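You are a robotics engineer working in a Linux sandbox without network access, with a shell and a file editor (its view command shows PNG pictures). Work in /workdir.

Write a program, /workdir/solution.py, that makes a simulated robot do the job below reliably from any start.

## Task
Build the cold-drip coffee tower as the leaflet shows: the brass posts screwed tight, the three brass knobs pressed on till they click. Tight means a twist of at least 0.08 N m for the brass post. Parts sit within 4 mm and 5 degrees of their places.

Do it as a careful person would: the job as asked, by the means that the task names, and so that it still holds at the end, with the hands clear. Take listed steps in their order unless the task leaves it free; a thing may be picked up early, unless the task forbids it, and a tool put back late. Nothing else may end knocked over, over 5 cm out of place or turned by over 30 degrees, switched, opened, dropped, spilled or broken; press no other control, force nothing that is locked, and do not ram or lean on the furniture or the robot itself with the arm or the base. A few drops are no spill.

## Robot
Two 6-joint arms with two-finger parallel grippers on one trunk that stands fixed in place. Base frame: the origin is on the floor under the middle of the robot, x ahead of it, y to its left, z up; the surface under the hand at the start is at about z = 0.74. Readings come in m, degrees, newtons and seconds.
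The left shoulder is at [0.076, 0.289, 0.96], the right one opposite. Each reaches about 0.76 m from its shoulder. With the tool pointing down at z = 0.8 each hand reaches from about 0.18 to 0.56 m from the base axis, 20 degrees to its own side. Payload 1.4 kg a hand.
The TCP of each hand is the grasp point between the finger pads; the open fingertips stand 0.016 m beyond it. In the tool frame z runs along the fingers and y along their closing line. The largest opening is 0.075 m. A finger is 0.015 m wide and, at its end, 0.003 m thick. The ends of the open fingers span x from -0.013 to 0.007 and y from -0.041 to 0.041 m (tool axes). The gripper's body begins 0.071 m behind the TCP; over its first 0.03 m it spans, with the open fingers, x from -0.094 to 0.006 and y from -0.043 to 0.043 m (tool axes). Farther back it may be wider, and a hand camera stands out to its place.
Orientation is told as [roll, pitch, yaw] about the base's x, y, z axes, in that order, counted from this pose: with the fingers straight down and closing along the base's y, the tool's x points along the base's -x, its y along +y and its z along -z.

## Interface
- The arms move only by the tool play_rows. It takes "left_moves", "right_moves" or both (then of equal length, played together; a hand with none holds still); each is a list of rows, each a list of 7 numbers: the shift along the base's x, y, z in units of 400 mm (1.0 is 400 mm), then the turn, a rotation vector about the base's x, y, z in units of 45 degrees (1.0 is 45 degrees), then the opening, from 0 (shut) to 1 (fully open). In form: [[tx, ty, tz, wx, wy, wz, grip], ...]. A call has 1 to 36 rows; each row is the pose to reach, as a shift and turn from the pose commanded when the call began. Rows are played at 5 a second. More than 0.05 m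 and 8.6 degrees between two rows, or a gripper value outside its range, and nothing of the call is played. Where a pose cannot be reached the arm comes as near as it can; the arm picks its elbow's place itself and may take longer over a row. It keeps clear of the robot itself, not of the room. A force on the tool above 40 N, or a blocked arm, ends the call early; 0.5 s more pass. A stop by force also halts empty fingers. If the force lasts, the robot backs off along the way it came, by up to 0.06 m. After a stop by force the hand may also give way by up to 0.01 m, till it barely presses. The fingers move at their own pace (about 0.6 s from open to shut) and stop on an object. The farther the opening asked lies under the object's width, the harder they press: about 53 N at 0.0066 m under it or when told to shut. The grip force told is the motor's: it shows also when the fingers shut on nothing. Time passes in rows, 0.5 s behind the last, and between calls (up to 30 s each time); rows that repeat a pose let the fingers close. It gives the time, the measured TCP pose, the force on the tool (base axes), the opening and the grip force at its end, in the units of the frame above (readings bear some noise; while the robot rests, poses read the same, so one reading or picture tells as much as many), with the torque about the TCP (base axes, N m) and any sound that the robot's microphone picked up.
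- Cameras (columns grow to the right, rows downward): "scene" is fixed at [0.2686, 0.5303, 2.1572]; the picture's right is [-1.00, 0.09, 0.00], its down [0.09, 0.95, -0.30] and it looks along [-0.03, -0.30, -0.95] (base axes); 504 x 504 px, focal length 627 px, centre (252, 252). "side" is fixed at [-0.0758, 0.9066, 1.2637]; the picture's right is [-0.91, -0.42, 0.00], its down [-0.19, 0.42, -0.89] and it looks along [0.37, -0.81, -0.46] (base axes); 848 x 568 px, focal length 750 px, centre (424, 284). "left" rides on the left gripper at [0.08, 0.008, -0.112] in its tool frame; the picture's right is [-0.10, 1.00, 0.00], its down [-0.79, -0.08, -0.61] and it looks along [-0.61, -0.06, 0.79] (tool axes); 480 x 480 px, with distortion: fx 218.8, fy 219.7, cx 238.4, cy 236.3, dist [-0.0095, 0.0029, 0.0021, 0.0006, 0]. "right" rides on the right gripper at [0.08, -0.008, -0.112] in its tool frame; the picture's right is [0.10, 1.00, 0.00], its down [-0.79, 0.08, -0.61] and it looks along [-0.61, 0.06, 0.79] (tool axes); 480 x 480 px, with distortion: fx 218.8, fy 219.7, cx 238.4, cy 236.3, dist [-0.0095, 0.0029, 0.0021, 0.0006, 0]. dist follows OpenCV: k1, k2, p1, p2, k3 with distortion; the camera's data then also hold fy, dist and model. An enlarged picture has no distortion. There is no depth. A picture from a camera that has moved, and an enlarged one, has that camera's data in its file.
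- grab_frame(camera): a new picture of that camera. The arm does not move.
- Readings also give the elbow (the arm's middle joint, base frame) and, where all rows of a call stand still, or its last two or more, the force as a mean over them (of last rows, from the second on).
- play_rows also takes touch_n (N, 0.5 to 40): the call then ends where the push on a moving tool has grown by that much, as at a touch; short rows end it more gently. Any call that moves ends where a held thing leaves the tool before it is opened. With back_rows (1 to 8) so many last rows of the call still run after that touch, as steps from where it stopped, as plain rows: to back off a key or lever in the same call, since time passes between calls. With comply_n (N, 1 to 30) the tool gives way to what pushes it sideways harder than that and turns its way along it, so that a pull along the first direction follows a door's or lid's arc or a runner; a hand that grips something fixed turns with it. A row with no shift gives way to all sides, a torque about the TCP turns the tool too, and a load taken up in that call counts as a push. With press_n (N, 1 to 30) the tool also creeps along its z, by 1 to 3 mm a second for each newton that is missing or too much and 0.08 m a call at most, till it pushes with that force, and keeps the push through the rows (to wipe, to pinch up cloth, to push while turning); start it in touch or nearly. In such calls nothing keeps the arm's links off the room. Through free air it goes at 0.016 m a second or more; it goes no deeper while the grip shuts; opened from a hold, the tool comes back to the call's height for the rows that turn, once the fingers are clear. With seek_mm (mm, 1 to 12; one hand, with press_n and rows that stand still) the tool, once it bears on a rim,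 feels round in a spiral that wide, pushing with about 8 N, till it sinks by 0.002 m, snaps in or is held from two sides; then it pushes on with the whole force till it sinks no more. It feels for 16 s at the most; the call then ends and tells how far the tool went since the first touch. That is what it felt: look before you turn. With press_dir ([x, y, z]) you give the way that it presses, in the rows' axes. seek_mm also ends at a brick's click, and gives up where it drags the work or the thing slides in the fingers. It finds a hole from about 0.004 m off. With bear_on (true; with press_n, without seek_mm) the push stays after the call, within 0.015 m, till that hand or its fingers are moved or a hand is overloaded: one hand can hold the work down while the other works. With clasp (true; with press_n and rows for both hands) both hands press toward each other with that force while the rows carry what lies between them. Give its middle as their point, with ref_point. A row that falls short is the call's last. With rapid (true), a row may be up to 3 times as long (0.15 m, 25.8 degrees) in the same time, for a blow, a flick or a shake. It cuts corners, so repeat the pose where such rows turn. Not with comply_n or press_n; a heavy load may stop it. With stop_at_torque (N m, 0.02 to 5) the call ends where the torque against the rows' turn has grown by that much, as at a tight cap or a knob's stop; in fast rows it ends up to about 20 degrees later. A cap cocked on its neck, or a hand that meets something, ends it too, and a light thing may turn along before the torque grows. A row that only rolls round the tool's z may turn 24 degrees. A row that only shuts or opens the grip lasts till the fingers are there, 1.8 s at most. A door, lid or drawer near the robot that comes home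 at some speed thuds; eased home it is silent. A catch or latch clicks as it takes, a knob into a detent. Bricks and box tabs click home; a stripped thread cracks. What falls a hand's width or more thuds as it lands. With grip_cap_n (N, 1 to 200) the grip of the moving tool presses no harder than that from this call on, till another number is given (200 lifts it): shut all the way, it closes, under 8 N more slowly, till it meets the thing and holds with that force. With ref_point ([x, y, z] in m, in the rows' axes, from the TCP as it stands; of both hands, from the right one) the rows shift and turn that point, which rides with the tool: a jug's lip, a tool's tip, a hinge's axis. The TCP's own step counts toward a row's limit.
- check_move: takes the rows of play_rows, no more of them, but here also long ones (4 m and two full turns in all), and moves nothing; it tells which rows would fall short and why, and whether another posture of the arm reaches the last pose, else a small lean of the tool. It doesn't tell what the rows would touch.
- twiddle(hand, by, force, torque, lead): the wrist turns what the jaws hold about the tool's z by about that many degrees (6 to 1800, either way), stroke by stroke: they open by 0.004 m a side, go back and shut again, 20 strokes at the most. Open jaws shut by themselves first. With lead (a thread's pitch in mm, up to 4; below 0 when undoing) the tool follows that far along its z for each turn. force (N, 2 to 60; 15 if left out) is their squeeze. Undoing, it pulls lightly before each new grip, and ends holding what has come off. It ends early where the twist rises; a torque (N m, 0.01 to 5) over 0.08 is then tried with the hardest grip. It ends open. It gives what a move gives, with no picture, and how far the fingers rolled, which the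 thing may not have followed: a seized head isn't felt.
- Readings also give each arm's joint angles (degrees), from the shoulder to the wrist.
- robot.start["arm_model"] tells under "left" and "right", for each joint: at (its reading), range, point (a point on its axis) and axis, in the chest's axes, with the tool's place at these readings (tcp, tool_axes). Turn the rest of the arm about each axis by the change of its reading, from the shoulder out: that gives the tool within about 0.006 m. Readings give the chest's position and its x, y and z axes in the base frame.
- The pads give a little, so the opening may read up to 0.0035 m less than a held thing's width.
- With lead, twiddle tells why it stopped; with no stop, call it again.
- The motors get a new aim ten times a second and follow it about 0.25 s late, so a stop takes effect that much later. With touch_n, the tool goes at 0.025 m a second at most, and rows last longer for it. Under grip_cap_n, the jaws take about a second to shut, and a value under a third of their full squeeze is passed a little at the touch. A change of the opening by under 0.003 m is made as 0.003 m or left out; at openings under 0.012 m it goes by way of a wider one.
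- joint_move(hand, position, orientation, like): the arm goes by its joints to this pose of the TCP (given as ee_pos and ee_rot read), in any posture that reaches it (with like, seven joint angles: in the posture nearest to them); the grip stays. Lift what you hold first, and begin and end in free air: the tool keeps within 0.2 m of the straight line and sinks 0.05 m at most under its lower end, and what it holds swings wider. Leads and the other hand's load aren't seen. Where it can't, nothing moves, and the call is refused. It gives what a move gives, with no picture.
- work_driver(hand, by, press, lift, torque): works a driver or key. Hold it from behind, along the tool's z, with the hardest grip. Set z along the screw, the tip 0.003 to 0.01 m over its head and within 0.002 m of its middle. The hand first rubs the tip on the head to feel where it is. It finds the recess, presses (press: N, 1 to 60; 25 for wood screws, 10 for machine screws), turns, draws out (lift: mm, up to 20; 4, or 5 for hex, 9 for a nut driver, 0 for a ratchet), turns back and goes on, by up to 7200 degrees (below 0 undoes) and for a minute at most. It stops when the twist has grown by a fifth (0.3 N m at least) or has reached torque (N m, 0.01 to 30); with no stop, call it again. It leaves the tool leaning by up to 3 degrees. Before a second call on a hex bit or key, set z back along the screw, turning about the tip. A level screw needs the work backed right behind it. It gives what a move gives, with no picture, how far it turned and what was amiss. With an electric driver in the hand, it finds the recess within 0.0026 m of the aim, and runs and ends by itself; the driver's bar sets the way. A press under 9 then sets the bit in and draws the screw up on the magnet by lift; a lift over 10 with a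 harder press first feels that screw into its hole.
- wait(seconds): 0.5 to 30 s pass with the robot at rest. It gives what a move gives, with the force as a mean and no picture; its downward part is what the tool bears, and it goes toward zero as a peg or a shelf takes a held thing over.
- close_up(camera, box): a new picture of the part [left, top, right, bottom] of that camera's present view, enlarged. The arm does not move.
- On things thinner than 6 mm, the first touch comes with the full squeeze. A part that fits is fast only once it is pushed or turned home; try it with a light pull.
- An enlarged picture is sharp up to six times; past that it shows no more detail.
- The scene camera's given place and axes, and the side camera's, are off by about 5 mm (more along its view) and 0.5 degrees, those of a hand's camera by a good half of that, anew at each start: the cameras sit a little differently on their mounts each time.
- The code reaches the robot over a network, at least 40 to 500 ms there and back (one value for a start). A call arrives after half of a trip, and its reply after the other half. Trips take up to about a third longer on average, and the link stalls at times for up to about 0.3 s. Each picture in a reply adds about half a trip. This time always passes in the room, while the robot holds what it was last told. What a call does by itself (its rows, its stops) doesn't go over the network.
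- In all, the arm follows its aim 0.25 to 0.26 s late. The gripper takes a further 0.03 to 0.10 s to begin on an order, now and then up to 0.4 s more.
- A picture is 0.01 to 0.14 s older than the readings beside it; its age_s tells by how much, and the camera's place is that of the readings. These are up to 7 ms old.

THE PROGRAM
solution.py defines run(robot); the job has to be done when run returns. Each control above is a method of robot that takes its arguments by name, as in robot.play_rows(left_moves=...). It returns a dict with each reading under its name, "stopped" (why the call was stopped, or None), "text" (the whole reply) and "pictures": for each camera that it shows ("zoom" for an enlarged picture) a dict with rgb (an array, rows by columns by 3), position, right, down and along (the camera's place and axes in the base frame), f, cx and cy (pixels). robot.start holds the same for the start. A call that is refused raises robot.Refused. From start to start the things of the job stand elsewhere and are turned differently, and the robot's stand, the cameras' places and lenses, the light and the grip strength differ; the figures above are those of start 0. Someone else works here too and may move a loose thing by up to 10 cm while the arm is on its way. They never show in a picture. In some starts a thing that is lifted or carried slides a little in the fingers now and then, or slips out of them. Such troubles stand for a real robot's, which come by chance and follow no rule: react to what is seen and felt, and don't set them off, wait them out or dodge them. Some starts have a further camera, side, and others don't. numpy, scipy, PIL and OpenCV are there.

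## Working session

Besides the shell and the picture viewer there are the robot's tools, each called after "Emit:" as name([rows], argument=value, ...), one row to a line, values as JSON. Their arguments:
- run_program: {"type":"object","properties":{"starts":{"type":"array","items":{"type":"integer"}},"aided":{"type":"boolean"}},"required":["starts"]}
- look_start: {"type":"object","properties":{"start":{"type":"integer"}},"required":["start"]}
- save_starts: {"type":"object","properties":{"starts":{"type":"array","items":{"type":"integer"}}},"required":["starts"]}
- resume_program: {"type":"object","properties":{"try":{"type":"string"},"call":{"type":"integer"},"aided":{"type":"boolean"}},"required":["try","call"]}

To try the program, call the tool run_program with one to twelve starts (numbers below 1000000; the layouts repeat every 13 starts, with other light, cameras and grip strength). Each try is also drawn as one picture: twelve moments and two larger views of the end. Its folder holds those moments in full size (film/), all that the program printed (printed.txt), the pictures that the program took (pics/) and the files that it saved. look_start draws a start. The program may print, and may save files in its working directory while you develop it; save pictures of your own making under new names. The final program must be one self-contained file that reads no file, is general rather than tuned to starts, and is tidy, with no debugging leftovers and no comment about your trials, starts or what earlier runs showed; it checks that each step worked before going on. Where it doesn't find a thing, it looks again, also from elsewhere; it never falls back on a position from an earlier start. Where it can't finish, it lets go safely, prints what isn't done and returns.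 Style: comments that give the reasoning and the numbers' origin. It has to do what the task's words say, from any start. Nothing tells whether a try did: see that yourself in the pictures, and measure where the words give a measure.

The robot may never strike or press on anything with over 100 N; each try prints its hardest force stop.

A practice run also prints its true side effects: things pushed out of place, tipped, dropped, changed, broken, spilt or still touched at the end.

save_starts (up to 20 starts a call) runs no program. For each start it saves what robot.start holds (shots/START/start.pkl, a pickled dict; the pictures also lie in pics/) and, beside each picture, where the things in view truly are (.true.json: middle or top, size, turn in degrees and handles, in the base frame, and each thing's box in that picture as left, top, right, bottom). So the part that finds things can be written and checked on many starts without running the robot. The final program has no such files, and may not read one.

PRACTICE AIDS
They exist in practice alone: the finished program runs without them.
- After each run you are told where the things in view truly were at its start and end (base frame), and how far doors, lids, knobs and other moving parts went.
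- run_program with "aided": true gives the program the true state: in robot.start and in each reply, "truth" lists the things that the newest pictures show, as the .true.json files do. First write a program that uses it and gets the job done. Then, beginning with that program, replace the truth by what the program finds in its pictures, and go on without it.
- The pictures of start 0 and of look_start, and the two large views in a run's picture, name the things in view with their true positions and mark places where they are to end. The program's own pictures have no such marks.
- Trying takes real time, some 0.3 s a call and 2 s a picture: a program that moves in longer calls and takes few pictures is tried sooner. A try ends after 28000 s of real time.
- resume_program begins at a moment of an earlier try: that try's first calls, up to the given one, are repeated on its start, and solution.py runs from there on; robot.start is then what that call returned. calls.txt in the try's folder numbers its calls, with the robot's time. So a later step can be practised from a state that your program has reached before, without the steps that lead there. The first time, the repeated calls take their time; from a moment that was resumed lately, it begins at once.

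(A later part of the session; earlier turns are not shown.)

View /workdir/pics/a.png

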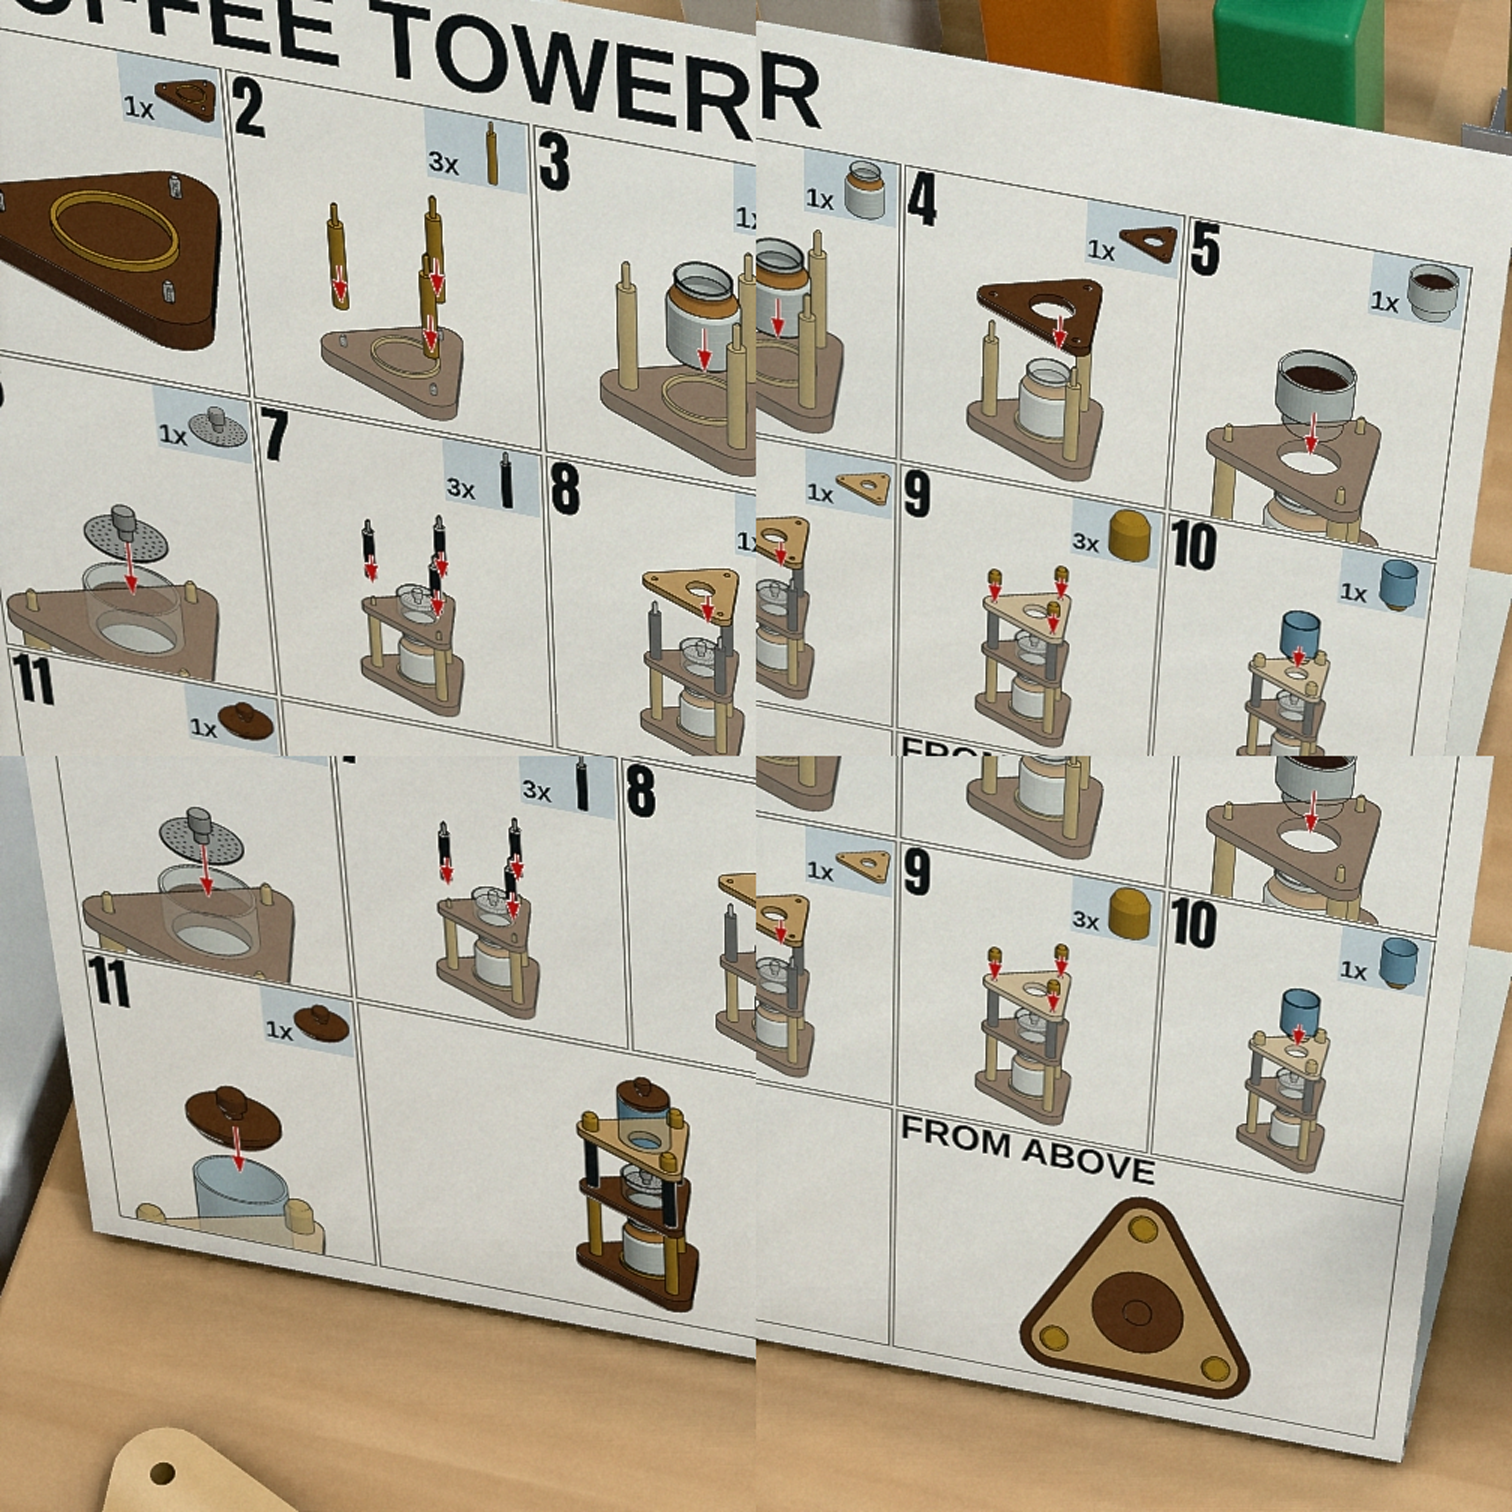

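View /workdir/pics/b.png

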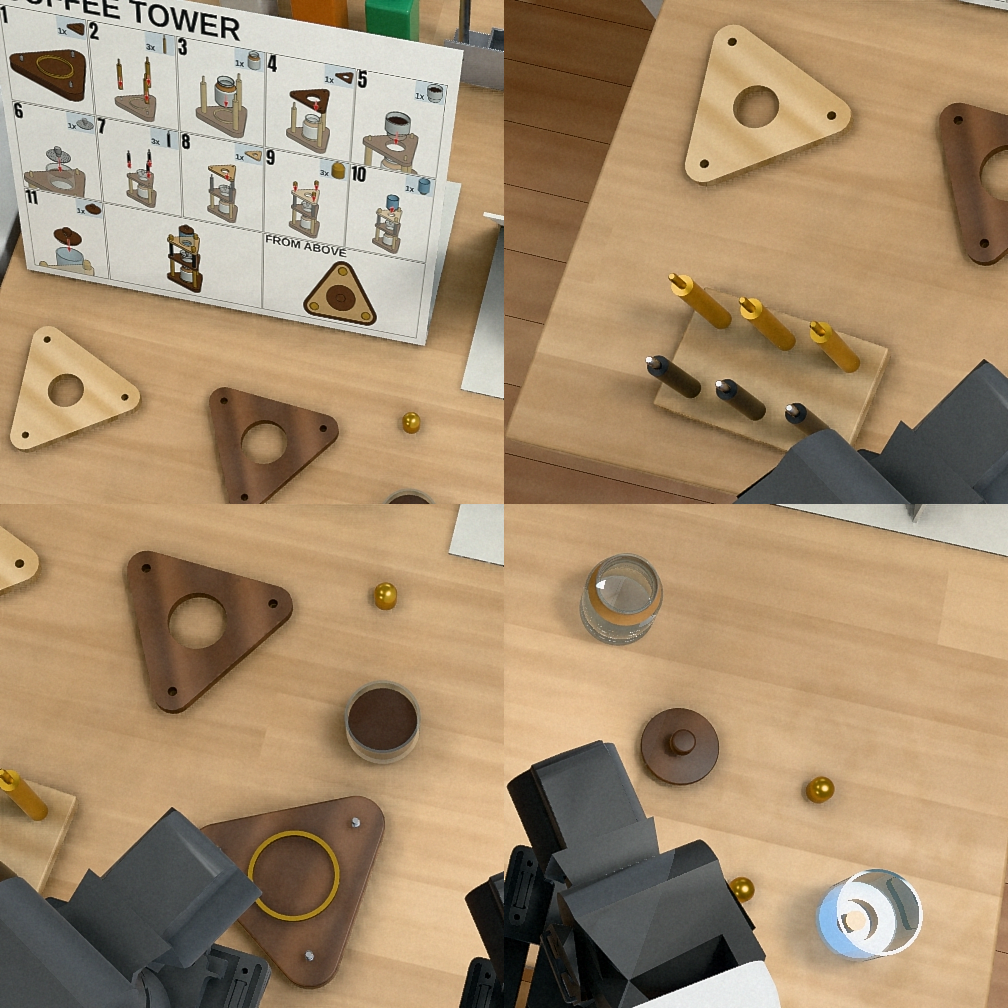

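```bash
cd /workdir
cat > solution.py <<'EOF'
import numpy as np, cv2, pickle, time, os, sys
from scipy.spatial.transform import Rotation as Rot
def run(robot):
    s=robot.start
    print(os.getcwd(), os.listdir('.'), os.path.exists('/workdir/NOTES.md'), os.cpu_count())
    t=time.time()
    def show(r):
        nonlocal t
        print('real',round(time.time()-t,2), list(r.get('pictures',{})), r['text'].replace('\n',' | ')); t=time.time()
    r=robot.play_rows(left_moves=[[0,0,0,0,0,0,1]]); show(r); print(list(r))
    r=robot.check_move(left_moves=[[1,0,0,0,0,0,1]]); show(r)
    r=robot.joint_move(hand='left',position=[0.36,0.10,0.93],orientation=[0,0,-30]); show(r)
    r=robot.wait(seconds=1); show(r)
    r=robot.grab_frame(camera='left'); show(r)
    r=robot.close_up(camera='left',box=[140,60,340,260]); show(r)
    r=robot.joint_move(hand='right',position=[0.40,-0.08,0.84],orientation=[0,0,30]); show(r)
    r=robot.grab_frame(camera='right'); show(r)
    r=robot.close_up(camera='right',box=[140,140,340,340]); show(r)
    r=robot.grab_frame(camera='side'); show(r)
    r=robot.grab_frame(camera='scene'); show(r)
    r=robot.play_rows(right_moves=[[0,0,0.01*i,0,0,0,1] for i in range(10)]); show(r)
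    r=robot.play_rows(right_moves=[[0,0,0,0,0,0,0]]*5); show(r)
EOF
```

```text
(no output)
```

Emit:
run_program(starts=[4])

```text
start 4: the program ran to its end; ended at 12 s after 13 calls; force stops 0; side effects: none; picture: runs/003_start4/film.png
truly, at the start (base frame, m): tower base middle [0.41, -0.037, 0.754], turned 9.0 degrees; black post middle [0.385, 0.211, 0.799], turned -113.0 degrees; black post middle [0.365, 0.163, 0.799], turned -113.0 degrees; black post middle [0.345, 0.115, 0.799], turned -113.0 degrees; dark shelf middle [0.605, 0.134, 0.745], turned -74.0 degrees; pale shelf middle [0.598, 0.325, 0.745], turned 95.0 degrees; glass carafe middle [0.579, -0.439, 0.774], turned 22.0 degrees; grounds cup middle [0.484, -0.19, 0.764], turned -79.0 degrees; drip screen middle [0.612, -0.166, 0.75], turned 146.0 degrees; blue water tank middle [0.544, -0.289, 0.779], turned -135.0 degrees; tank lid middle [0.425, -0.291, 0.755], turned -19.0 degrees; brass post middle [0.437, 0.189, 0.81], turned -113.0 degrees; brass knob middle [0.586, -0.027, 0.75], turned 61.0 degrees; brass post middle [0.417, 0.141, 0.81], turned -113.0 degrees; brass knob middle [0.452, -0.436, 0.75], turned 18.0 degrees; brass post middle [0.397, 0.093, 0.81], turned -113.0 degrees
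truly, at the end (base frame, m): tower base middle [0.41, -0.037, 0.754], turned 9.0 degrees; black post middle [0.385, 0.211, 0.799], turned -113.0 degrees; black post middle [0.365, 0.163, 0.799], turned -113.0 degrees; black post middle [0.345, 0.115, 0.799], turned -113.0 degrees; dark shelf middle [0.605, 0.134, 0.745], turned -74.0 degrees; pale shelf middle [0.598, 0.325, 0.745], turned 95.0 degrees; glass carafe middle [0.579, -0.439, 0.774], turned 22.0 degrees; grounds cup middle [0.484, -0.19, 0.764], turned -79.0 degrees; drip screen middle [0.612, -0.166, 0.75], turned 146.0 degrees; blue water tank middle [0.544, -0.289, 0.779], turned -135.0 degrees; tank lid middle [0.425, -0.291, 0.755], turned -19.0 degrees; brass post middle [0.437, 0.189, 0.81], turned -113.0 degrees; brass knob middle [0.586, -0.027, 0.75], turned 61.0 degrees; brass post middle [0.417, 0.141, 0.81], turned -113.0 degrees; brass knob middle [0.452, -0.436, 0.75], turned 18.0 degrees; brass post middle [0.397, 0.093, 0.81], turned -113.0 degrees
al 1.64 [] time: 6.2 | left_ee_pos: [0.358, 0.1013, 0.9321] | left_ee_rot: [-0.4, 0.0, -30.3] | left_wrist_force: [-3.2, 2.5, -1.8] | left_moment: [-0.03, 0.03, -0.05] | left_width: 0.075 | left_grip_force: 0.0 | left_joint angles: [33.2, 29.6, 0.0, 78.1, 72.3, 89.6, 2.9] | left_elbow: [0.186, 0.218, 1.1899] | right_ee_pos: [0.3996, -0.0795, 0.8436] | right_ee_rot: [0.2, -0.7, 30.5] | right_wrist_force: [-5.6, -2.5, -0.2] | right_moment: [0.08, -0.03, 0.03] | right_width: 0.075 | right_grip_force: 0.0 | right_joint angles: [32.7, 43.8, 0.0, 75.2, 60.3, 89.9, 2.2] | right_elbow: [0.2309, -0.1898, 1.1511] | chest position: [-0.0, -0.0, 0.9599] | chest axes: [[1.0, 0.0001, 0.0], [-0.0001, 1.0, 0.0], [0.0, 0.0, 1.0]]
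real 1.28 ['right'] taken
real 0.85 ['zoom'] 2.39 times; it has an f, cx and cy of its own
real 1.21 ['side'] taken
real 0.78 ['scene'] taken
real 2.43 [] time: 9.7 | left_ee_pos: [0.3581, 0.101, 0.9322] | left_ee_rot: [-0.4, -0.1, -30.3] | left_wrist_force: [-4.2, 2.7, -1.5] | left_moment: [-0.03, 0.03, -0.07] | left_width: 0.075 | left_grip_force: 0.1 | left_joint angles: [33.2, 29.6, 0.0, 78.0, 72.3, 89.6, 2.9] | left_elbow: [0.186, 0.218, 1.1899] | right_ee_pos: [0.3967, -0.0805, 0.8669] | right_ee_rot: [0.1, 1.0, 30.5] | right_wrist_force: [-0.4, -0.3, -1.2] | right_moment: [0.09, 0.03, 0.01] | right_width: 0.075 | right_grip_force: 0.0 | right_joint angles: [32.8, 43.6, 0.0, 70.4, 67.1, 89.8, 2.3] | right_elbow: [0.23, -0.1909, 1.1508] | right joints allow a turn about the tool's z of: [120.0, -10.0] | chest position: [-0.0, -0.0, 0.9599] | chest axes: [[1.0, 0.0, 0.0], [0.0, 1.0, 0.0], [0.0, 0.0, 1.0]]
real 1.73 [] time: 11.8 | left_ee_pos: [0.3582, 0.1009, 0.9322] | left_ee_rot: [-0.4, -0.1, -30.3] | left_wrist_force: [-3.3, 2.5, -1.6] | left_mean force: [-4.0, 2.75, -1.2] | left_moment: [0.01, 0.01, -0.02] | left_width: 0.075 | left_grip_force: 0.0 | left_joint angles: [33.2, 29.6, 0.0, 78.0, 72.3, 89.6, 2.9] | left_elbow: [0.186, 0.218, 1.1899] | right_ee_pos: [0.3982, -0.0794, 0.87] | right_ee_rot: [0.2, 0.7, 30.2] | right_wrist_force: [2.3, 1.1, -1.5] | right_mean force: [1.51, 0.93, -0.92] | right_moment: [0.03, 0.0, 0.07] | right_width: 0.0 | right_grip_force: 35.6 | right_joint angles: [32.8, 43.6, 0.0, 69.7, 67.5, 89.8, 2.6] | right_elbow: [0.23, -0.1909, 1.1508] | right joints allow a turn about the tool's z of: [120.0, -10.0] | chest position: [-0.0, -0.0, 0.9599] | chest axes: [[1.0, 0.0, 0.0], [0.0, 1.0, 0.0], [0.0, 0.0, 1.0]]
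```

```bash
cd /workdir; head -c 2500 runs/003_start4/printed.txt; echo; grep -n "^real" runs/003_start4/printed.txt | cut -c1-300; ls runs/003_start4/pics; cat runs/003_start4/calls.txt; python3 -c "
import cv2,numpy as np,glob
f=sorted(glob.glob('runs/003_start4/pics/*.png'))[4:]
print(f)
ims=[cv2.imread(x) for x in f]
ims=[cv2.resize(i,(int(i.shape[1]*568/i.shape[0]),568)) for i in ims]
a=np.hstack(ims[:3]);b=np.hstack(ims[3:5]);w=max(a.shape[1],b.shape[1])
cv2.imwrite('pics/a.png',np.vstack([np.pad(x,((0,0),(0,w-x.shape[1]),(0,0))) for x in (a,b)]))
"
```

```text
/workdir/runs/003_start4 ['.link', 'solution.py', 'printed.txt', 'pics'] True 2
real 0.79 [] time: 0.8 | left_ee_pos: [0.291, 0.4203, 0.9909] | left_ee_rot: [0.8, 0.0, 0.4] | left_wrist_force: [0.9, -0.4, 0.9] | left_mean force: [-0.01, 0.12, 0.25] | left_moment: [0.01, 0.02, 0.0] | left_width: 0.075 | left_grip_force: 0.1 | left_joint angles: [-23.3, 5.8, 0.0, 96.0, 77.8, 90.7, -22.9] | left_elbow: [0.103, 0.3179, 1.2228] | right_ee_pos: [0.2295, -0.5031, 0.9626] | right_ee_rot: [-1.1, -0.4, -0.1] | right_wrist_force: [-1.1, -0.4, 0.0] | right_mean force: [0.37, -0.16, 0.11] | right_moment: [0.03, -0.01, 0.0] | right_width: 0.075 | right_grip_force: 0.2 | right_joint angles: [-43.3, 4.1, 0.0, 104.2, 70.6, 90.5, -43.2] | right_elbow: [0.0879, -0.3269, 1.2229] | left joints allow a turn about the tool's z of: [100.0, -150.0] | chest position: [-0.0, -0.0, 0.9599] | chest axes: [[1.0, 0.0, 0.0], [0.0, 1.0, 0.0], [0.0, 0.0, 1.0]]
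['stopped', 'text', 'time', 'left_ee_pos', 'left_ee_rot', 'left_wrist_force', 'left_mean force', 'left_moment', 'left_width', 'left_grip_force', 'left_joint angles', 'left_elbow', 'right_ee_pos', 'right_ee_rot', 'right_wrist_force', 'right_mean force', 'right_moment', 'right_width', 'right_grip_force', 'right_joint angles', 'right_elbow', "left joints allow a turn about the tool's z of", 'chest position', 'chest axes', 'pictures']
real 0.2 [] left hand would fall short: row 1 (row 1: joint 4 at its end (1 is at the shoulder); short by 0.278 m and 0.0 degrees; no clear posture reaches the last pose from here)
real 1.49 [] time: 2.5 | left_ee_pos: [0.3587, 0.1025, 0.932] | left_ee_rot: [-0.4, 0.0, -30.1] | left_wrist_force: [-4.8, 3.7, -1.6] | left_moment: [0.0, 0.03, -0.01] | left_width: 0.075 | left_grip_force: 0.0 | left_joint angles: [32.9, 29.6, 0.0, 78.1, 72.3, 89.6, 2.8] | left_elbow: [0.186, 0.218, 1.1899] | right_ee_pos: [0.2293, -0.5033, 0.9626] | right_ee_rot: [-1.1, -0.4, -0.1] | right_wrist_force: [0.6, 0.1, -0.7] | right_moment: [0.0, 0.01, -0.03] | right_width: 0.075 | right_grip_force: 0.1 | right_joint angles: [-43.3, 4.1, 0.0, 104.2, 70.6, 90.5, -43.2] | right_elbow: [0.0879, -0.3269, 1.2229] | chest position: [-0.0, -0.0, 0.9599] | chest axes: [[1.0, -0.0001, 0.0], [0.0001, 1.0, 0.0], [0.0, 0.0, 1.0]]
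real 1.3 [] time: 4.1 | left_ee_pos: [0.3578, 0.1011, 0.9321] | left_ee_rot: [-0.4, 0.0, -30.3] | left_wrist_force: [-4.7, 3.0, -1.3] | left_mean force: [-4.31, 3.08, -1.64] | left_moment: [-0.05, 0.02, -0.05] | left_wi
2:real 0.79 [] time: 0.8 | left_ee_pos: [0.291, 0.4203, 0.9909] | left_ee_rot: [0.8, 0.0, 0.4] | left_wrist_force: [0.9, -0.4, 0.9] | left_mean force: [-0.01, 0.12, 0.25] | left_moment: [0.01, 0.02, 0.0] | left_width: 0.075 | left_grip_force: 0.1 | left_joint angles: [-23.3, 5.8, 0.0, 96.0, 77.8, 90
4:real 0.2 [] left hand would fall short: row 1 (row 1: joint 4 at its end (1 is at the shoulder); short by 0.278 m and 0.0 degrees; no clear posture reaches the last pose from here)
5:real 1.49 [] time: 2.5 | left_ee_pos: [0.3587, 0.1025, 0.932] | left_ee_rot: [-0.4, 0.0, -30.1] | left_wrist_force: [-4.8, 3.7, -1.6] | left_moment: [0.0, 0.03, -0.01] | left_width: 0.075 | left_grip_force: 0.0 | left_joint angles: [32.9, 29.6, 0.0, 78.1, 72.3, 89.6, 2.8] | left_elbow: [0.186, 0.2
6:real 1.3 [] time: 4.1 | left_ee_pos: [0.3578, 0.1011, 0.9321] | left_ee_rot: [-0.4, 0.0, -30.3] | left_wrist_force: [-4.7, 3.0, -1.3] | left_mean force: [-4.31, 3.08, -1.64] | left_moment: [-0.05, 0.02, -0.05] | left_width: 0.075 | left_grip_force: 0.0 | left_joint angles: [33.2, 29.6, 0.0, 78.1, 
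7:real 1.33 ['left'] taken
8:real 0.99 ['zoom'] 2.38 times; it has an f, cx and cy of its own
9:real 1.64 [] time: 6.2 | left_ee_pos: [0.358, 0.1013, 0.9321] | left_ee_rot: [-0.4, 0.0, -30.3] | left_wrist_force: [-3.2, 2.5, -1.8] | left_moment: [-0.03, 0.03, -0.05] | left_width: 0.075 | left_grip_force: 0.0 | left_joint angles: [33.2, 29.6, 0.0, 78.1, 72.3, 89.6, 2.9] | left_elbow: [0.186, 0
10:real 1.28 ['right'] taken
11:real 0.85 ['zoom'] 2.39 times; it has an f, cx and cy of its own
12:real 1.21 ['side'] taken
13:real 0.78 ['scene'] taken
14:real 2.43 [] time: 9.7 | left_ee_pos: [0.3581, 0.101, 0.9322] | left_ee_rot: [-0.4, -0.1, -30.3] | left_wrist_force: [-4.2, 2.7, -1.5] | left_moment: [-0.03, 0.03, -0.07] | left_width: 0.075 | left_grip_force: 0.1 | left_joint angles: [33.2, 29.6, 0.0, 78.0, 72.3, 89.6, 2.9] | left_elbow: [0.186,
15:real 1.73 [] time: 11.8 | left_ee_pos: [0.3582, 0.1009, 0.9322] | left_ee_rot: [-0.4, -0.1, -30.3] | left_wrist_force: [-3.3, 2.5, -1.6] | left_mean force: [-4.0, 2.75, -1.2] | left_moment: [0.01, 0.01, -0.02] | left_width: 0.075 | left_grip_force: 0.0 | left_joint angles: [33.2, 29.6, 0.0, 78.0,
000_left.json
000_left.png
000_right.json
000_right.png
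000_scene.json
000_scene.png
000_side.json
000_side.png
005_left.json
005_left.png
006_zoom.json
006_zoom.png
009_right.json
009_right.png
010_zoom.json
010_zoom.png
011_side.json
011_side.png
012_scene.json
012_scene.png
1 0.8 s play_rows
2 1.0 s check_move
3 2.5 s joint_move
4 4.1 s wait
5 4.2 s grab_frame
6 4.4 s close_up
7 6.2 s joint_move
8 6.3 s grab_frame
9 6.6 s close_up
10 6.8 s grab_frame
11 7.0 s grab_frame
12 9.7 s play_rows
13 11.8 s play_rows
['runs/003_start4/pics/005_left.png', 'runs/003_start4/pics/006_zoom.png', 'runs/003_start4/pics/009_right.png', 'runs/003_start4/pics/010_zoom.png', 'runs/003_start4/pics/011_side.png', 'runs/003_start4/pics/012_scene.png']
```

View /workdir/pics/a.png

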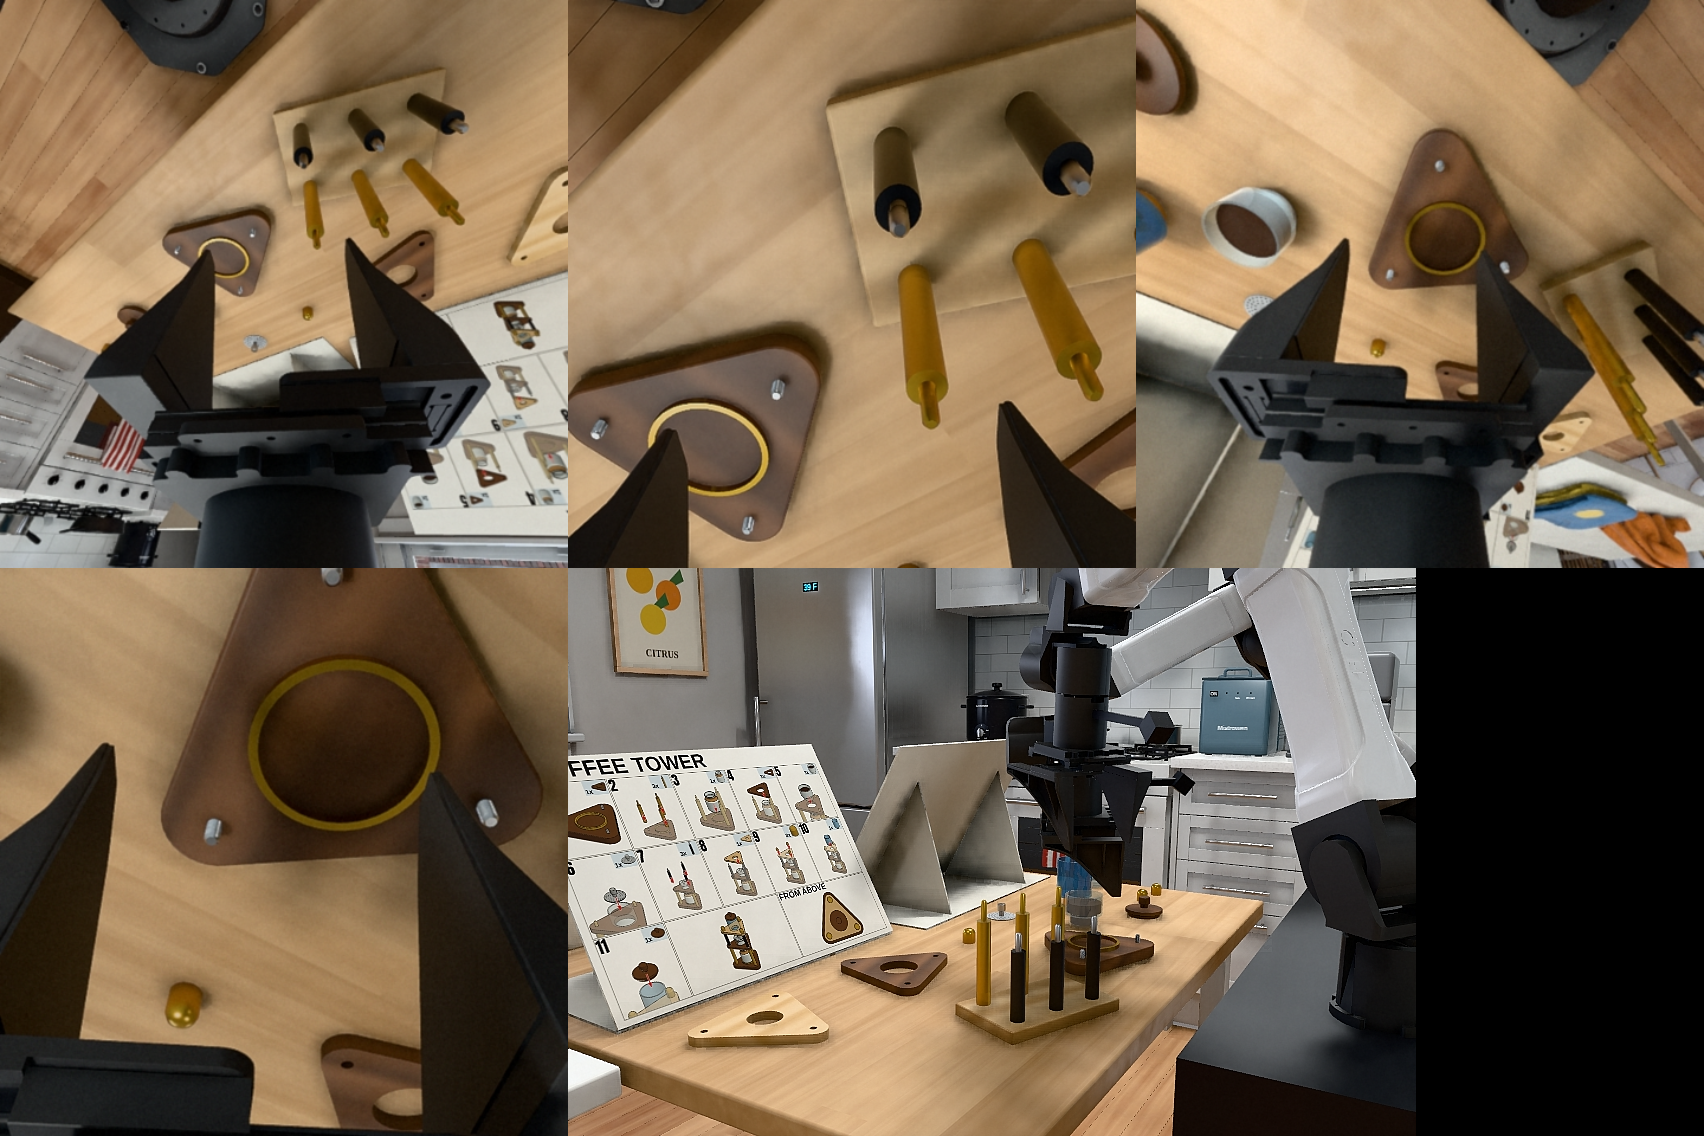

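```bash
cd /workdir; cat > solution.py <<'EOF'
import numpy as np, cv2, pickle, time, os, sys
def proj(p,X):
    d=np.array(X)-p['position']; z=d@p['along']
    return np.array([p['cx']+p['f']*(d@p['right'])/z,p['cy']+p['f']*(d@p['down'])/z]),z
def run(robot):
    s=robot.start
    out={}
    side=s['pictures']['side']
    for i,t in enumerate(s['truth']):
        if 'post' in t['name'] and (t['name'] in [k[0] for k in out]): continue
        uv,z=proj(side,t['centre'])
        h=max(47,side['f']*max(t['size'])*0.6/z)
        r=robot.close_up(camera='side',box=[int(uv[0]-h),int(uv[1]-h),int(uv[0]+h),int(uv[1]+h)])
        out[(t['name'],i)]=(t,r['pictures']['zoom'])
    pickle.dump(out,open('side.pkl','wb'))
EOF
```

```text
(no output)
```

Emit:
run_program(starts=[4,8,3], aided=true)

```text
start 4: the program ran to its end; ended at 3 s after 12 calls; force stops 0; side effects: none; picture: runs/004_start4/film.png
truly, at the start (base frame, m): tower base middle [0.41, -0.037, 0.754], turned 9.0 degrees; black post middle [0.385, 0.211, 0.799], turned -113.0 degrees; black post middle [0.365, 0.163, 0.799], turned -113.0 degrees; black post middle [0.345, 0.115, 0.799], turned -113.0 degrees; dark shelf middle [0.605, 0.134, 0.745], turned -74.0 degrees; pale shelf middle [0.598, 0.325, 0.745], turned 95.0 degrees; glass carafe middle [0.579, -0.439, 0.774], turned 22.0 degrees; grounds cup middle [0.484, -0.19, 0.764], turned -79.0 degrees; drip screen middle [0.612, -0.166, 0.75], turned 146.0 degrees; blue water tank middle [0.544, -0.289, 0.779], turned -135.0 degrees; tank lid middle [0.425, -0.291, 0.755], turned -19.0 degrees; brass post middle [0.437, 0.189, 0.81], turned -113.0 degrees; brass knob middle [0.586, -0.027, 0.75], turned 61.0 degrees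; brass post middle [0.417, 0.141, 0.81], turned -113.0 degrees; brass knob middle [0.452, -0.436, 0.75], turned 18.0 degrees; brass post middle [0.397, 0.093, 0.81], turned -113.0 degrees
truly, at the end (base frame, m): tower base middle [0.41, -0.037, 0.754], turned 9.0 degrees; black post middle [0.385, 0.211, 0.799], turned -113.0 degrees; black post middle [0.365, 0.163, 0.799], turned -113.0 degrees; black post middle [0.345, 0.115, 0.799], turned -113.0 degrees; dark shelf middle [0.605, 0.134, 0.745], turned -74.0 degrees; pale shelf middle [0.598, 0.325, 0.745], turned 95.0 degrees; glass carafe middle [0.579, -0.439, 0.774], turned 22.0 degrees; grounds cup middle [0.484, -0.19, 0.764], turned -79.0 degrees; drip screen middle [0.612, -0.166, 0.75], turned 146.0 degrees; blue water tank middle [0.544, -0.289, 0.779], turned -135.0 degrees; tank lid middle [0.425, -0.291, 0.755], turned -19.0 degrees; brass post middle [0.437, 0.189, 0.81], turned -113.0 degrees; brass knob middle [0.586, -0.027, 0.75], turned 61.0 degrees; brass post middle [0.417, 0.141, 0.81], turned -113.0 degrees; brass knob middle [0.452, -0.436, 0.75], turned 18.0 degrees; brass post middle [0.397, 0.093, 0.81], turned -113.0 degrees

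start 8: the program ran to its end; ended at 5 s after 12 calls; force stops 0; side effects: none; picture: runs/004_start8/film.png
truly, at the start (base frame, m): tower base middle [0.481, -0.019, 0.754], turned 4.0 degrees; black post middle [0.413, 0.307, 0.799], turned -81.0 degrees; black post middle [0.421, 0.255, 0.799], turned -81.0 degrees; black post middle [0.43, 0.204, 0.799], turned -81.0 degrees; dark shelf middle [0.609, 0.153, 0.745], turned -69.0 degrees; pale shelf middle [0.617, 0.375, 0.745], turned -116.0 degrees; glass carafe middle [0.652, -0.103, 0.774], turned -76.0 degrees; grounds cup middle [0.419, -0.228, 0.764], turned 70.0 degrees; drip screen middle [0.557, -0.163, 0.75], turned 172.0 degrees; blue water tank middle [0.641, -0.33, 0.779], turned -12.0 degrees; tank lid middle [0.575, -0.238, 0.755], turned -174.0 degrees; brass post middle [0.469, 0.315, 0.81], turned -81.0 degrees; brass knob middle [0.417, 0.133, 0.75], turned 173.0 degrees; brass post middle [0.477, 0.264, 0.81], turned -81.0 degrees; brass knob middle [0.452, -0.141, 0.75], turned -157.0 degrees; brass post middle [0.485, 0.213, 0.81], turned -81.0 degrees
truly, at the end (base frame, m): tower base middle [0.481, -0.019, 0.754], turned 4.0 degrees; black post middle [0.413, 0.307, 0.799], turned -81.0 degrees; black post middle [0.421, 0.255, 0.799], turned -81.0 degrees; black post middle [0.43, 0.204, 0.799], turned -81.0 degrees; dark shelf middle [0.609, 0.153, 0.745], turned -69.0 degrees; pale shelf middle [0.617, 0.375, 0.745], turned -116.0 degrees; glass carafe middle [0.652, -0.103, 0.774], turned -76.0 degrees; grounds cup middle [0.419, -0.228, 0.764], turned 70.0 degrees; drip screen middle [0.557, -0.163, 0.75], turned 172.0 degrees; blue water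 tank middle [0.641, -0.33, 0.779], turned -12.0 degrees; tank lid middle [0.575, -0.238, 0.755], turned -174.0 degrees; brass post middle [0.469, 0.315, 0.81], turned -81.0 degrees; brass knob middle [0.417, 0.133, 0.75], turned 173.0 degrees; brass post middle [0.477, 0.264, 0.81], turned -81.0 degrees; brass knob middle [0.452, -0.141, 0.75], turned -157.0 degrees; brass post middle [0.485, 0.213, 0.81], turned -81.0 degrees

start 3: the program ran to its end; ended at 1 s after 12 calls; force stops 0; side effects: none; picture: runs/004_start3/film.png
truly, at the start (base frame, m): tower base middle [0.494, 0.058, 0.754], turned -94.0 degrees; black post middle [0.421, 0.315, 0.799], turned -100.0 degrees; black post middle [0.413, 0.263, 0.799], turned -100.0 degrees; black post middle [0.404, 0.212, 0.799], turned -100.0 degrees; dark shelf middle [0.637, 0.236, 0.745], turned -80.0 degrees; pale shelf middle [0.62, 0.447, 0.745], turned -157.0 degrees; glass carafe middle [0.627, 0.011, 0.774], turned -62.0 degrees; grounds cup middle [0.486, -0.317, 0.764], turned 130.0 degrees; drip screen middle [0.624, -0.161, 0.75], turned 112.0 degrees; blue water tank middle [0.47, -0.182, 0.779], turned 97.0 degrees; tank lid middle [0.37, -0.273, 0.755], turned -81.0 degrees; brass post middle [0.477, 0.305, 0.81], turned -100.0 degrees; brass knob middle [0.498, -0.082, 0.75], turned -56.0 degrees; brass post middle [0.468, 0.254, 0.81], turned -100.0 degrees; brass knob middle [0.355, -0.024, 0.75], turned -52.0 degrees; brass post middle [0.459, 0.203, 0.81], turned -100.0 degrees
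truly, at the end (base frame, m): tower base middle [0.494, 0.058, 0.754], turned -94.0 degrees; black post middle [0.421, 0.315, 0.799], turned -100.0 degrees; black post middle [0.413, 0.263, 0.799], turned -100.0 degrees; black post middle [0.404, 0.212, 0.799], turned -100.0 degrees; dark shelf middle [0.637, 0.236, 0.745], turned -80.0 degrees; pale shelf middle [0.62, 0.447, 0.745], turned -157.0 degrees; glass carafe middle [0.627, 0.011, 0.774], turned -62.0 degrees; grounds cup middle [0.486, -0.317, 0.764], turned 130.0 degrees; drip screen middle [0.624, -0.161, 0.75], turned 112.0 degrees; blue water tank middle [0.47, -0.182, 0.779], turned 97.0 degrees; tank lid middle [0.37, -0.273, 0.755], turned -81.0 degrees; brass post middle [0.477, 0.305, 0.81], turned -100.0 degrees; brass knob middle [0.498, -0.082, 0.75], turned -56.0 degrees; brass post middle [0.468, 0.254, 0.81], turned -100.0 degrees; brass knob middle [0.355, -0.024, 0.75], turned -52.0 degrees; brass post middle [0.459, 0.203, 0.81], turned -100.0 degrees
```

```bash
cd /workdir; stat -c '%y %n' runs/004_*/solution.py runs/004_*/side.pkl; cat > rect_side.py <<'EOF'
import pickle,cv2,numpy as np,sys
out=pickle.load(open(sys.argv[1],'rb'))
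tiles=[]
for (n,i),(t,p) in out.items():
    if 'shelf' in n or 'base' in n: continue
    c=np.array(t['centre']); v=c-p['position']; h=np.array([v[1],-v[0],0]);h/=np.linalg.norm(h)
    S=4.0 if 'post' in n else 5.0 if n!='brass knob' else 12
    W=420;H=520
    u,w=np.meshgrid((np.arange(W)-W/2)/S/1000,(H/2-np.arange(H))/S/1000)
    X=c+u[...,None]*h+w[...,None]*np.array([0,0,1.])-p['position']
    z=X@p['along']
    im=cv2.remap(p['rgb'][:,:,::-1],(p['cx']+p['f']*(X@p['right'])/z).astype('f4'),(p['cy']+p['f']*(X@p['down'])/z).astype('f4'),cv2.INTER_CUBIC)
    cv2.putText(im,f"{n} {S}px/mm el{np.degrees(np.arctan2(-v[2],np.hypot(v[0],v[1]))):.0f}",(3,15),0,0.5,(0,0,255),1)
    tiles.append(im)
tiles=tiles[:8]
cv2.imwrite('pics/a.png',np.vstack([np.hstack(tiles[:4]),np.hstack(tiles[4:8])]))
EOF
python3 rect_side.py runs/004_start4/side.pkl
```

```text
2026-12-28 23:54:47.404786312 +0000 runs/004_start3/solution.py
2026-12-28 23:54:48.601968304 +0000 runs/004_start4/solution.py
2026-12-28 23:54:48.009117771 +0000 runs/004_start8/solution.py
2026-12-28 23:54:59.874937894 +0000 runs/004_start3/side.pkl
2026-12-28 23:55:02.606937777 +0000 runs/004_start4/side.pkl
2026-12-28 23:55:03.578937736 +0000 runs/004_start8/side.pkl
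```

View /workdir/pics/a.png

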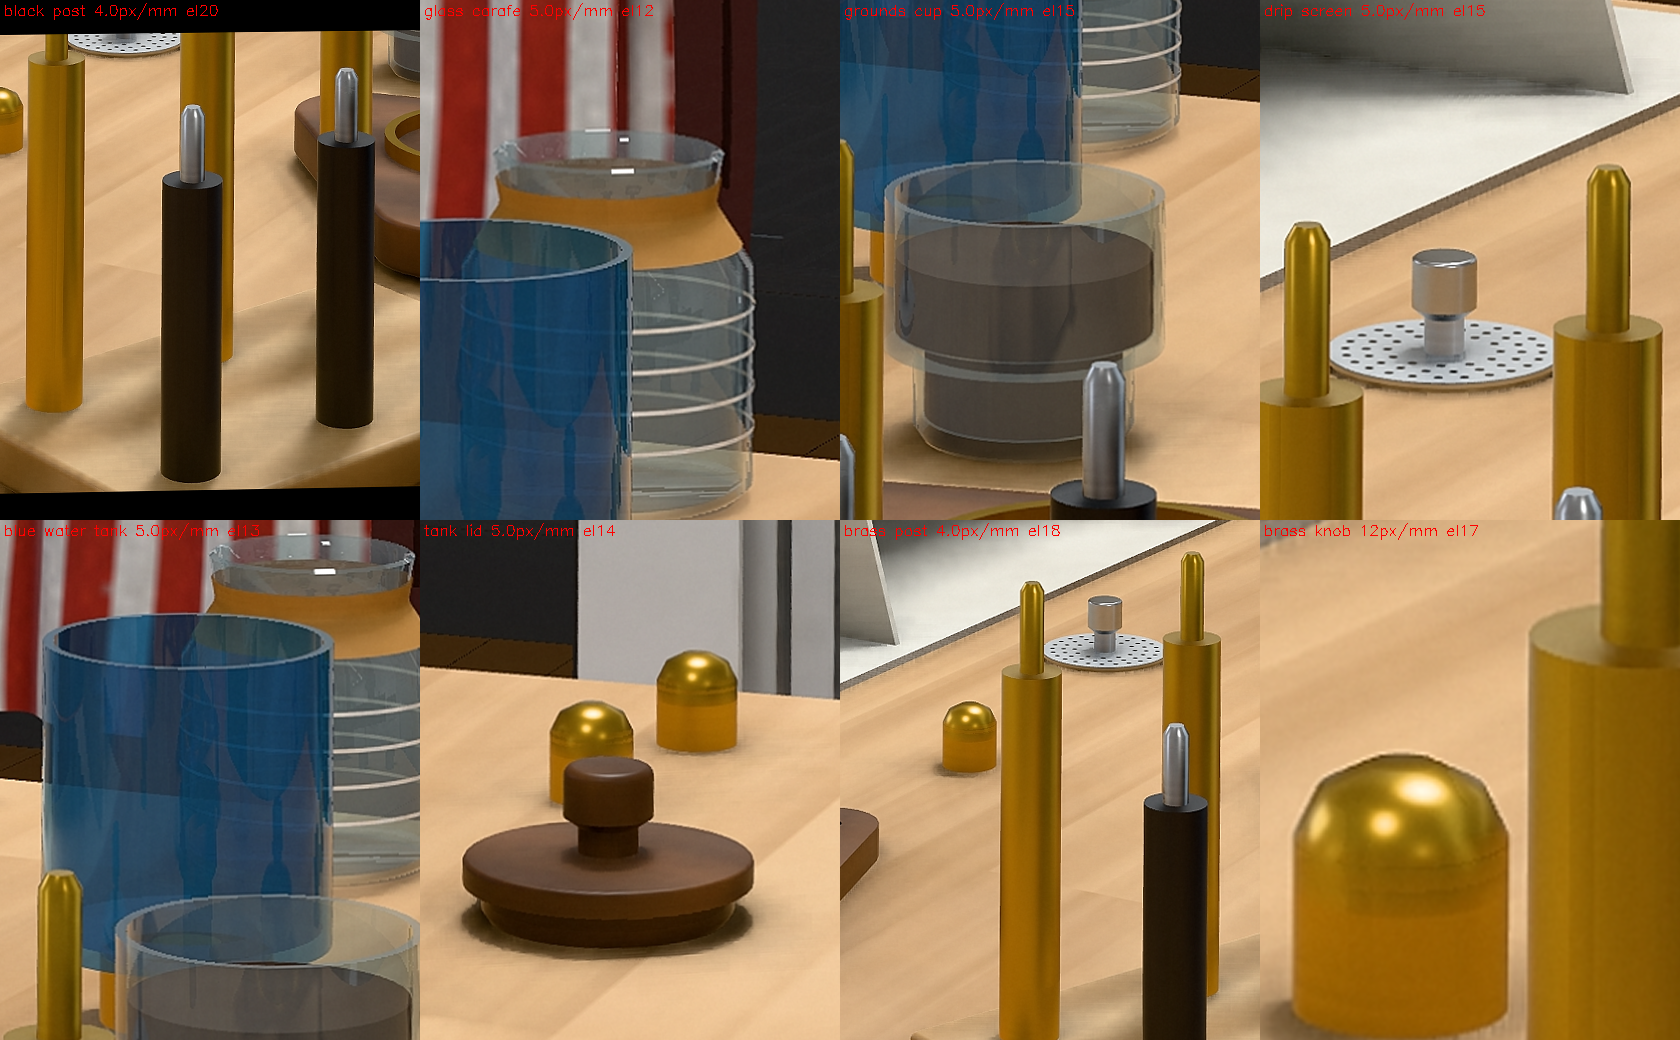

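```bash
cd /workdir; cat > rect_side.py <<'EOF'
import pickle,cv2,numpy as np,sys
tiles=[]
for f in ('runs/004_start8/side.pkl','runs/004_start3/side.pkl'):
  out=pickle.load(open(f,'rb'))
  for (n,i),(t,p) in out.items():
    if n not in ('glass carafe','blue water tank','grounds cup','tower base'): continue
    c=np.array(t['centre']); v=c-p['position']; h=np.array([v[1],-v[0],0]);h/=np.linalg.norm(h)
    S=5.0 if 'base' not in n else 2.5
    W=420;H=520
    u,w=np.meshgrid((np.arange(W)-W/2)/S/1000,(H/2-np.arange(H))/S/1000)
    X=c+u[...,None]*h+w[...,None]*np.array([0,0,1.])-p['position']
    z=X@p['along']
    im=cv2.remap(p['rgb'][:,:,::-1],(p['cx']+p['f']*(X@p['right'])/z).astype('f4'),(p['cy']+p['f']*(X@p['down'])/z).astype('f4'),cv2.INTER_CUBIC)
    cv2.putText(im,f"{n} {S}px/mm el{np.degrees(np.arctan2(-v[2],np.hypot(v[0],v[1]))):.0f}",(3,15),0,0.5,(0,0,255),1)
    tiles.append(im)
tiles=tiles[:8]
cv2.imwrite('pics/a.png',np.vstack([np.hstack(tiles[:4]),np.hstack(tiles[4:8])]))
EOF
python3 rect_side.py
```

```text
(no output)
```

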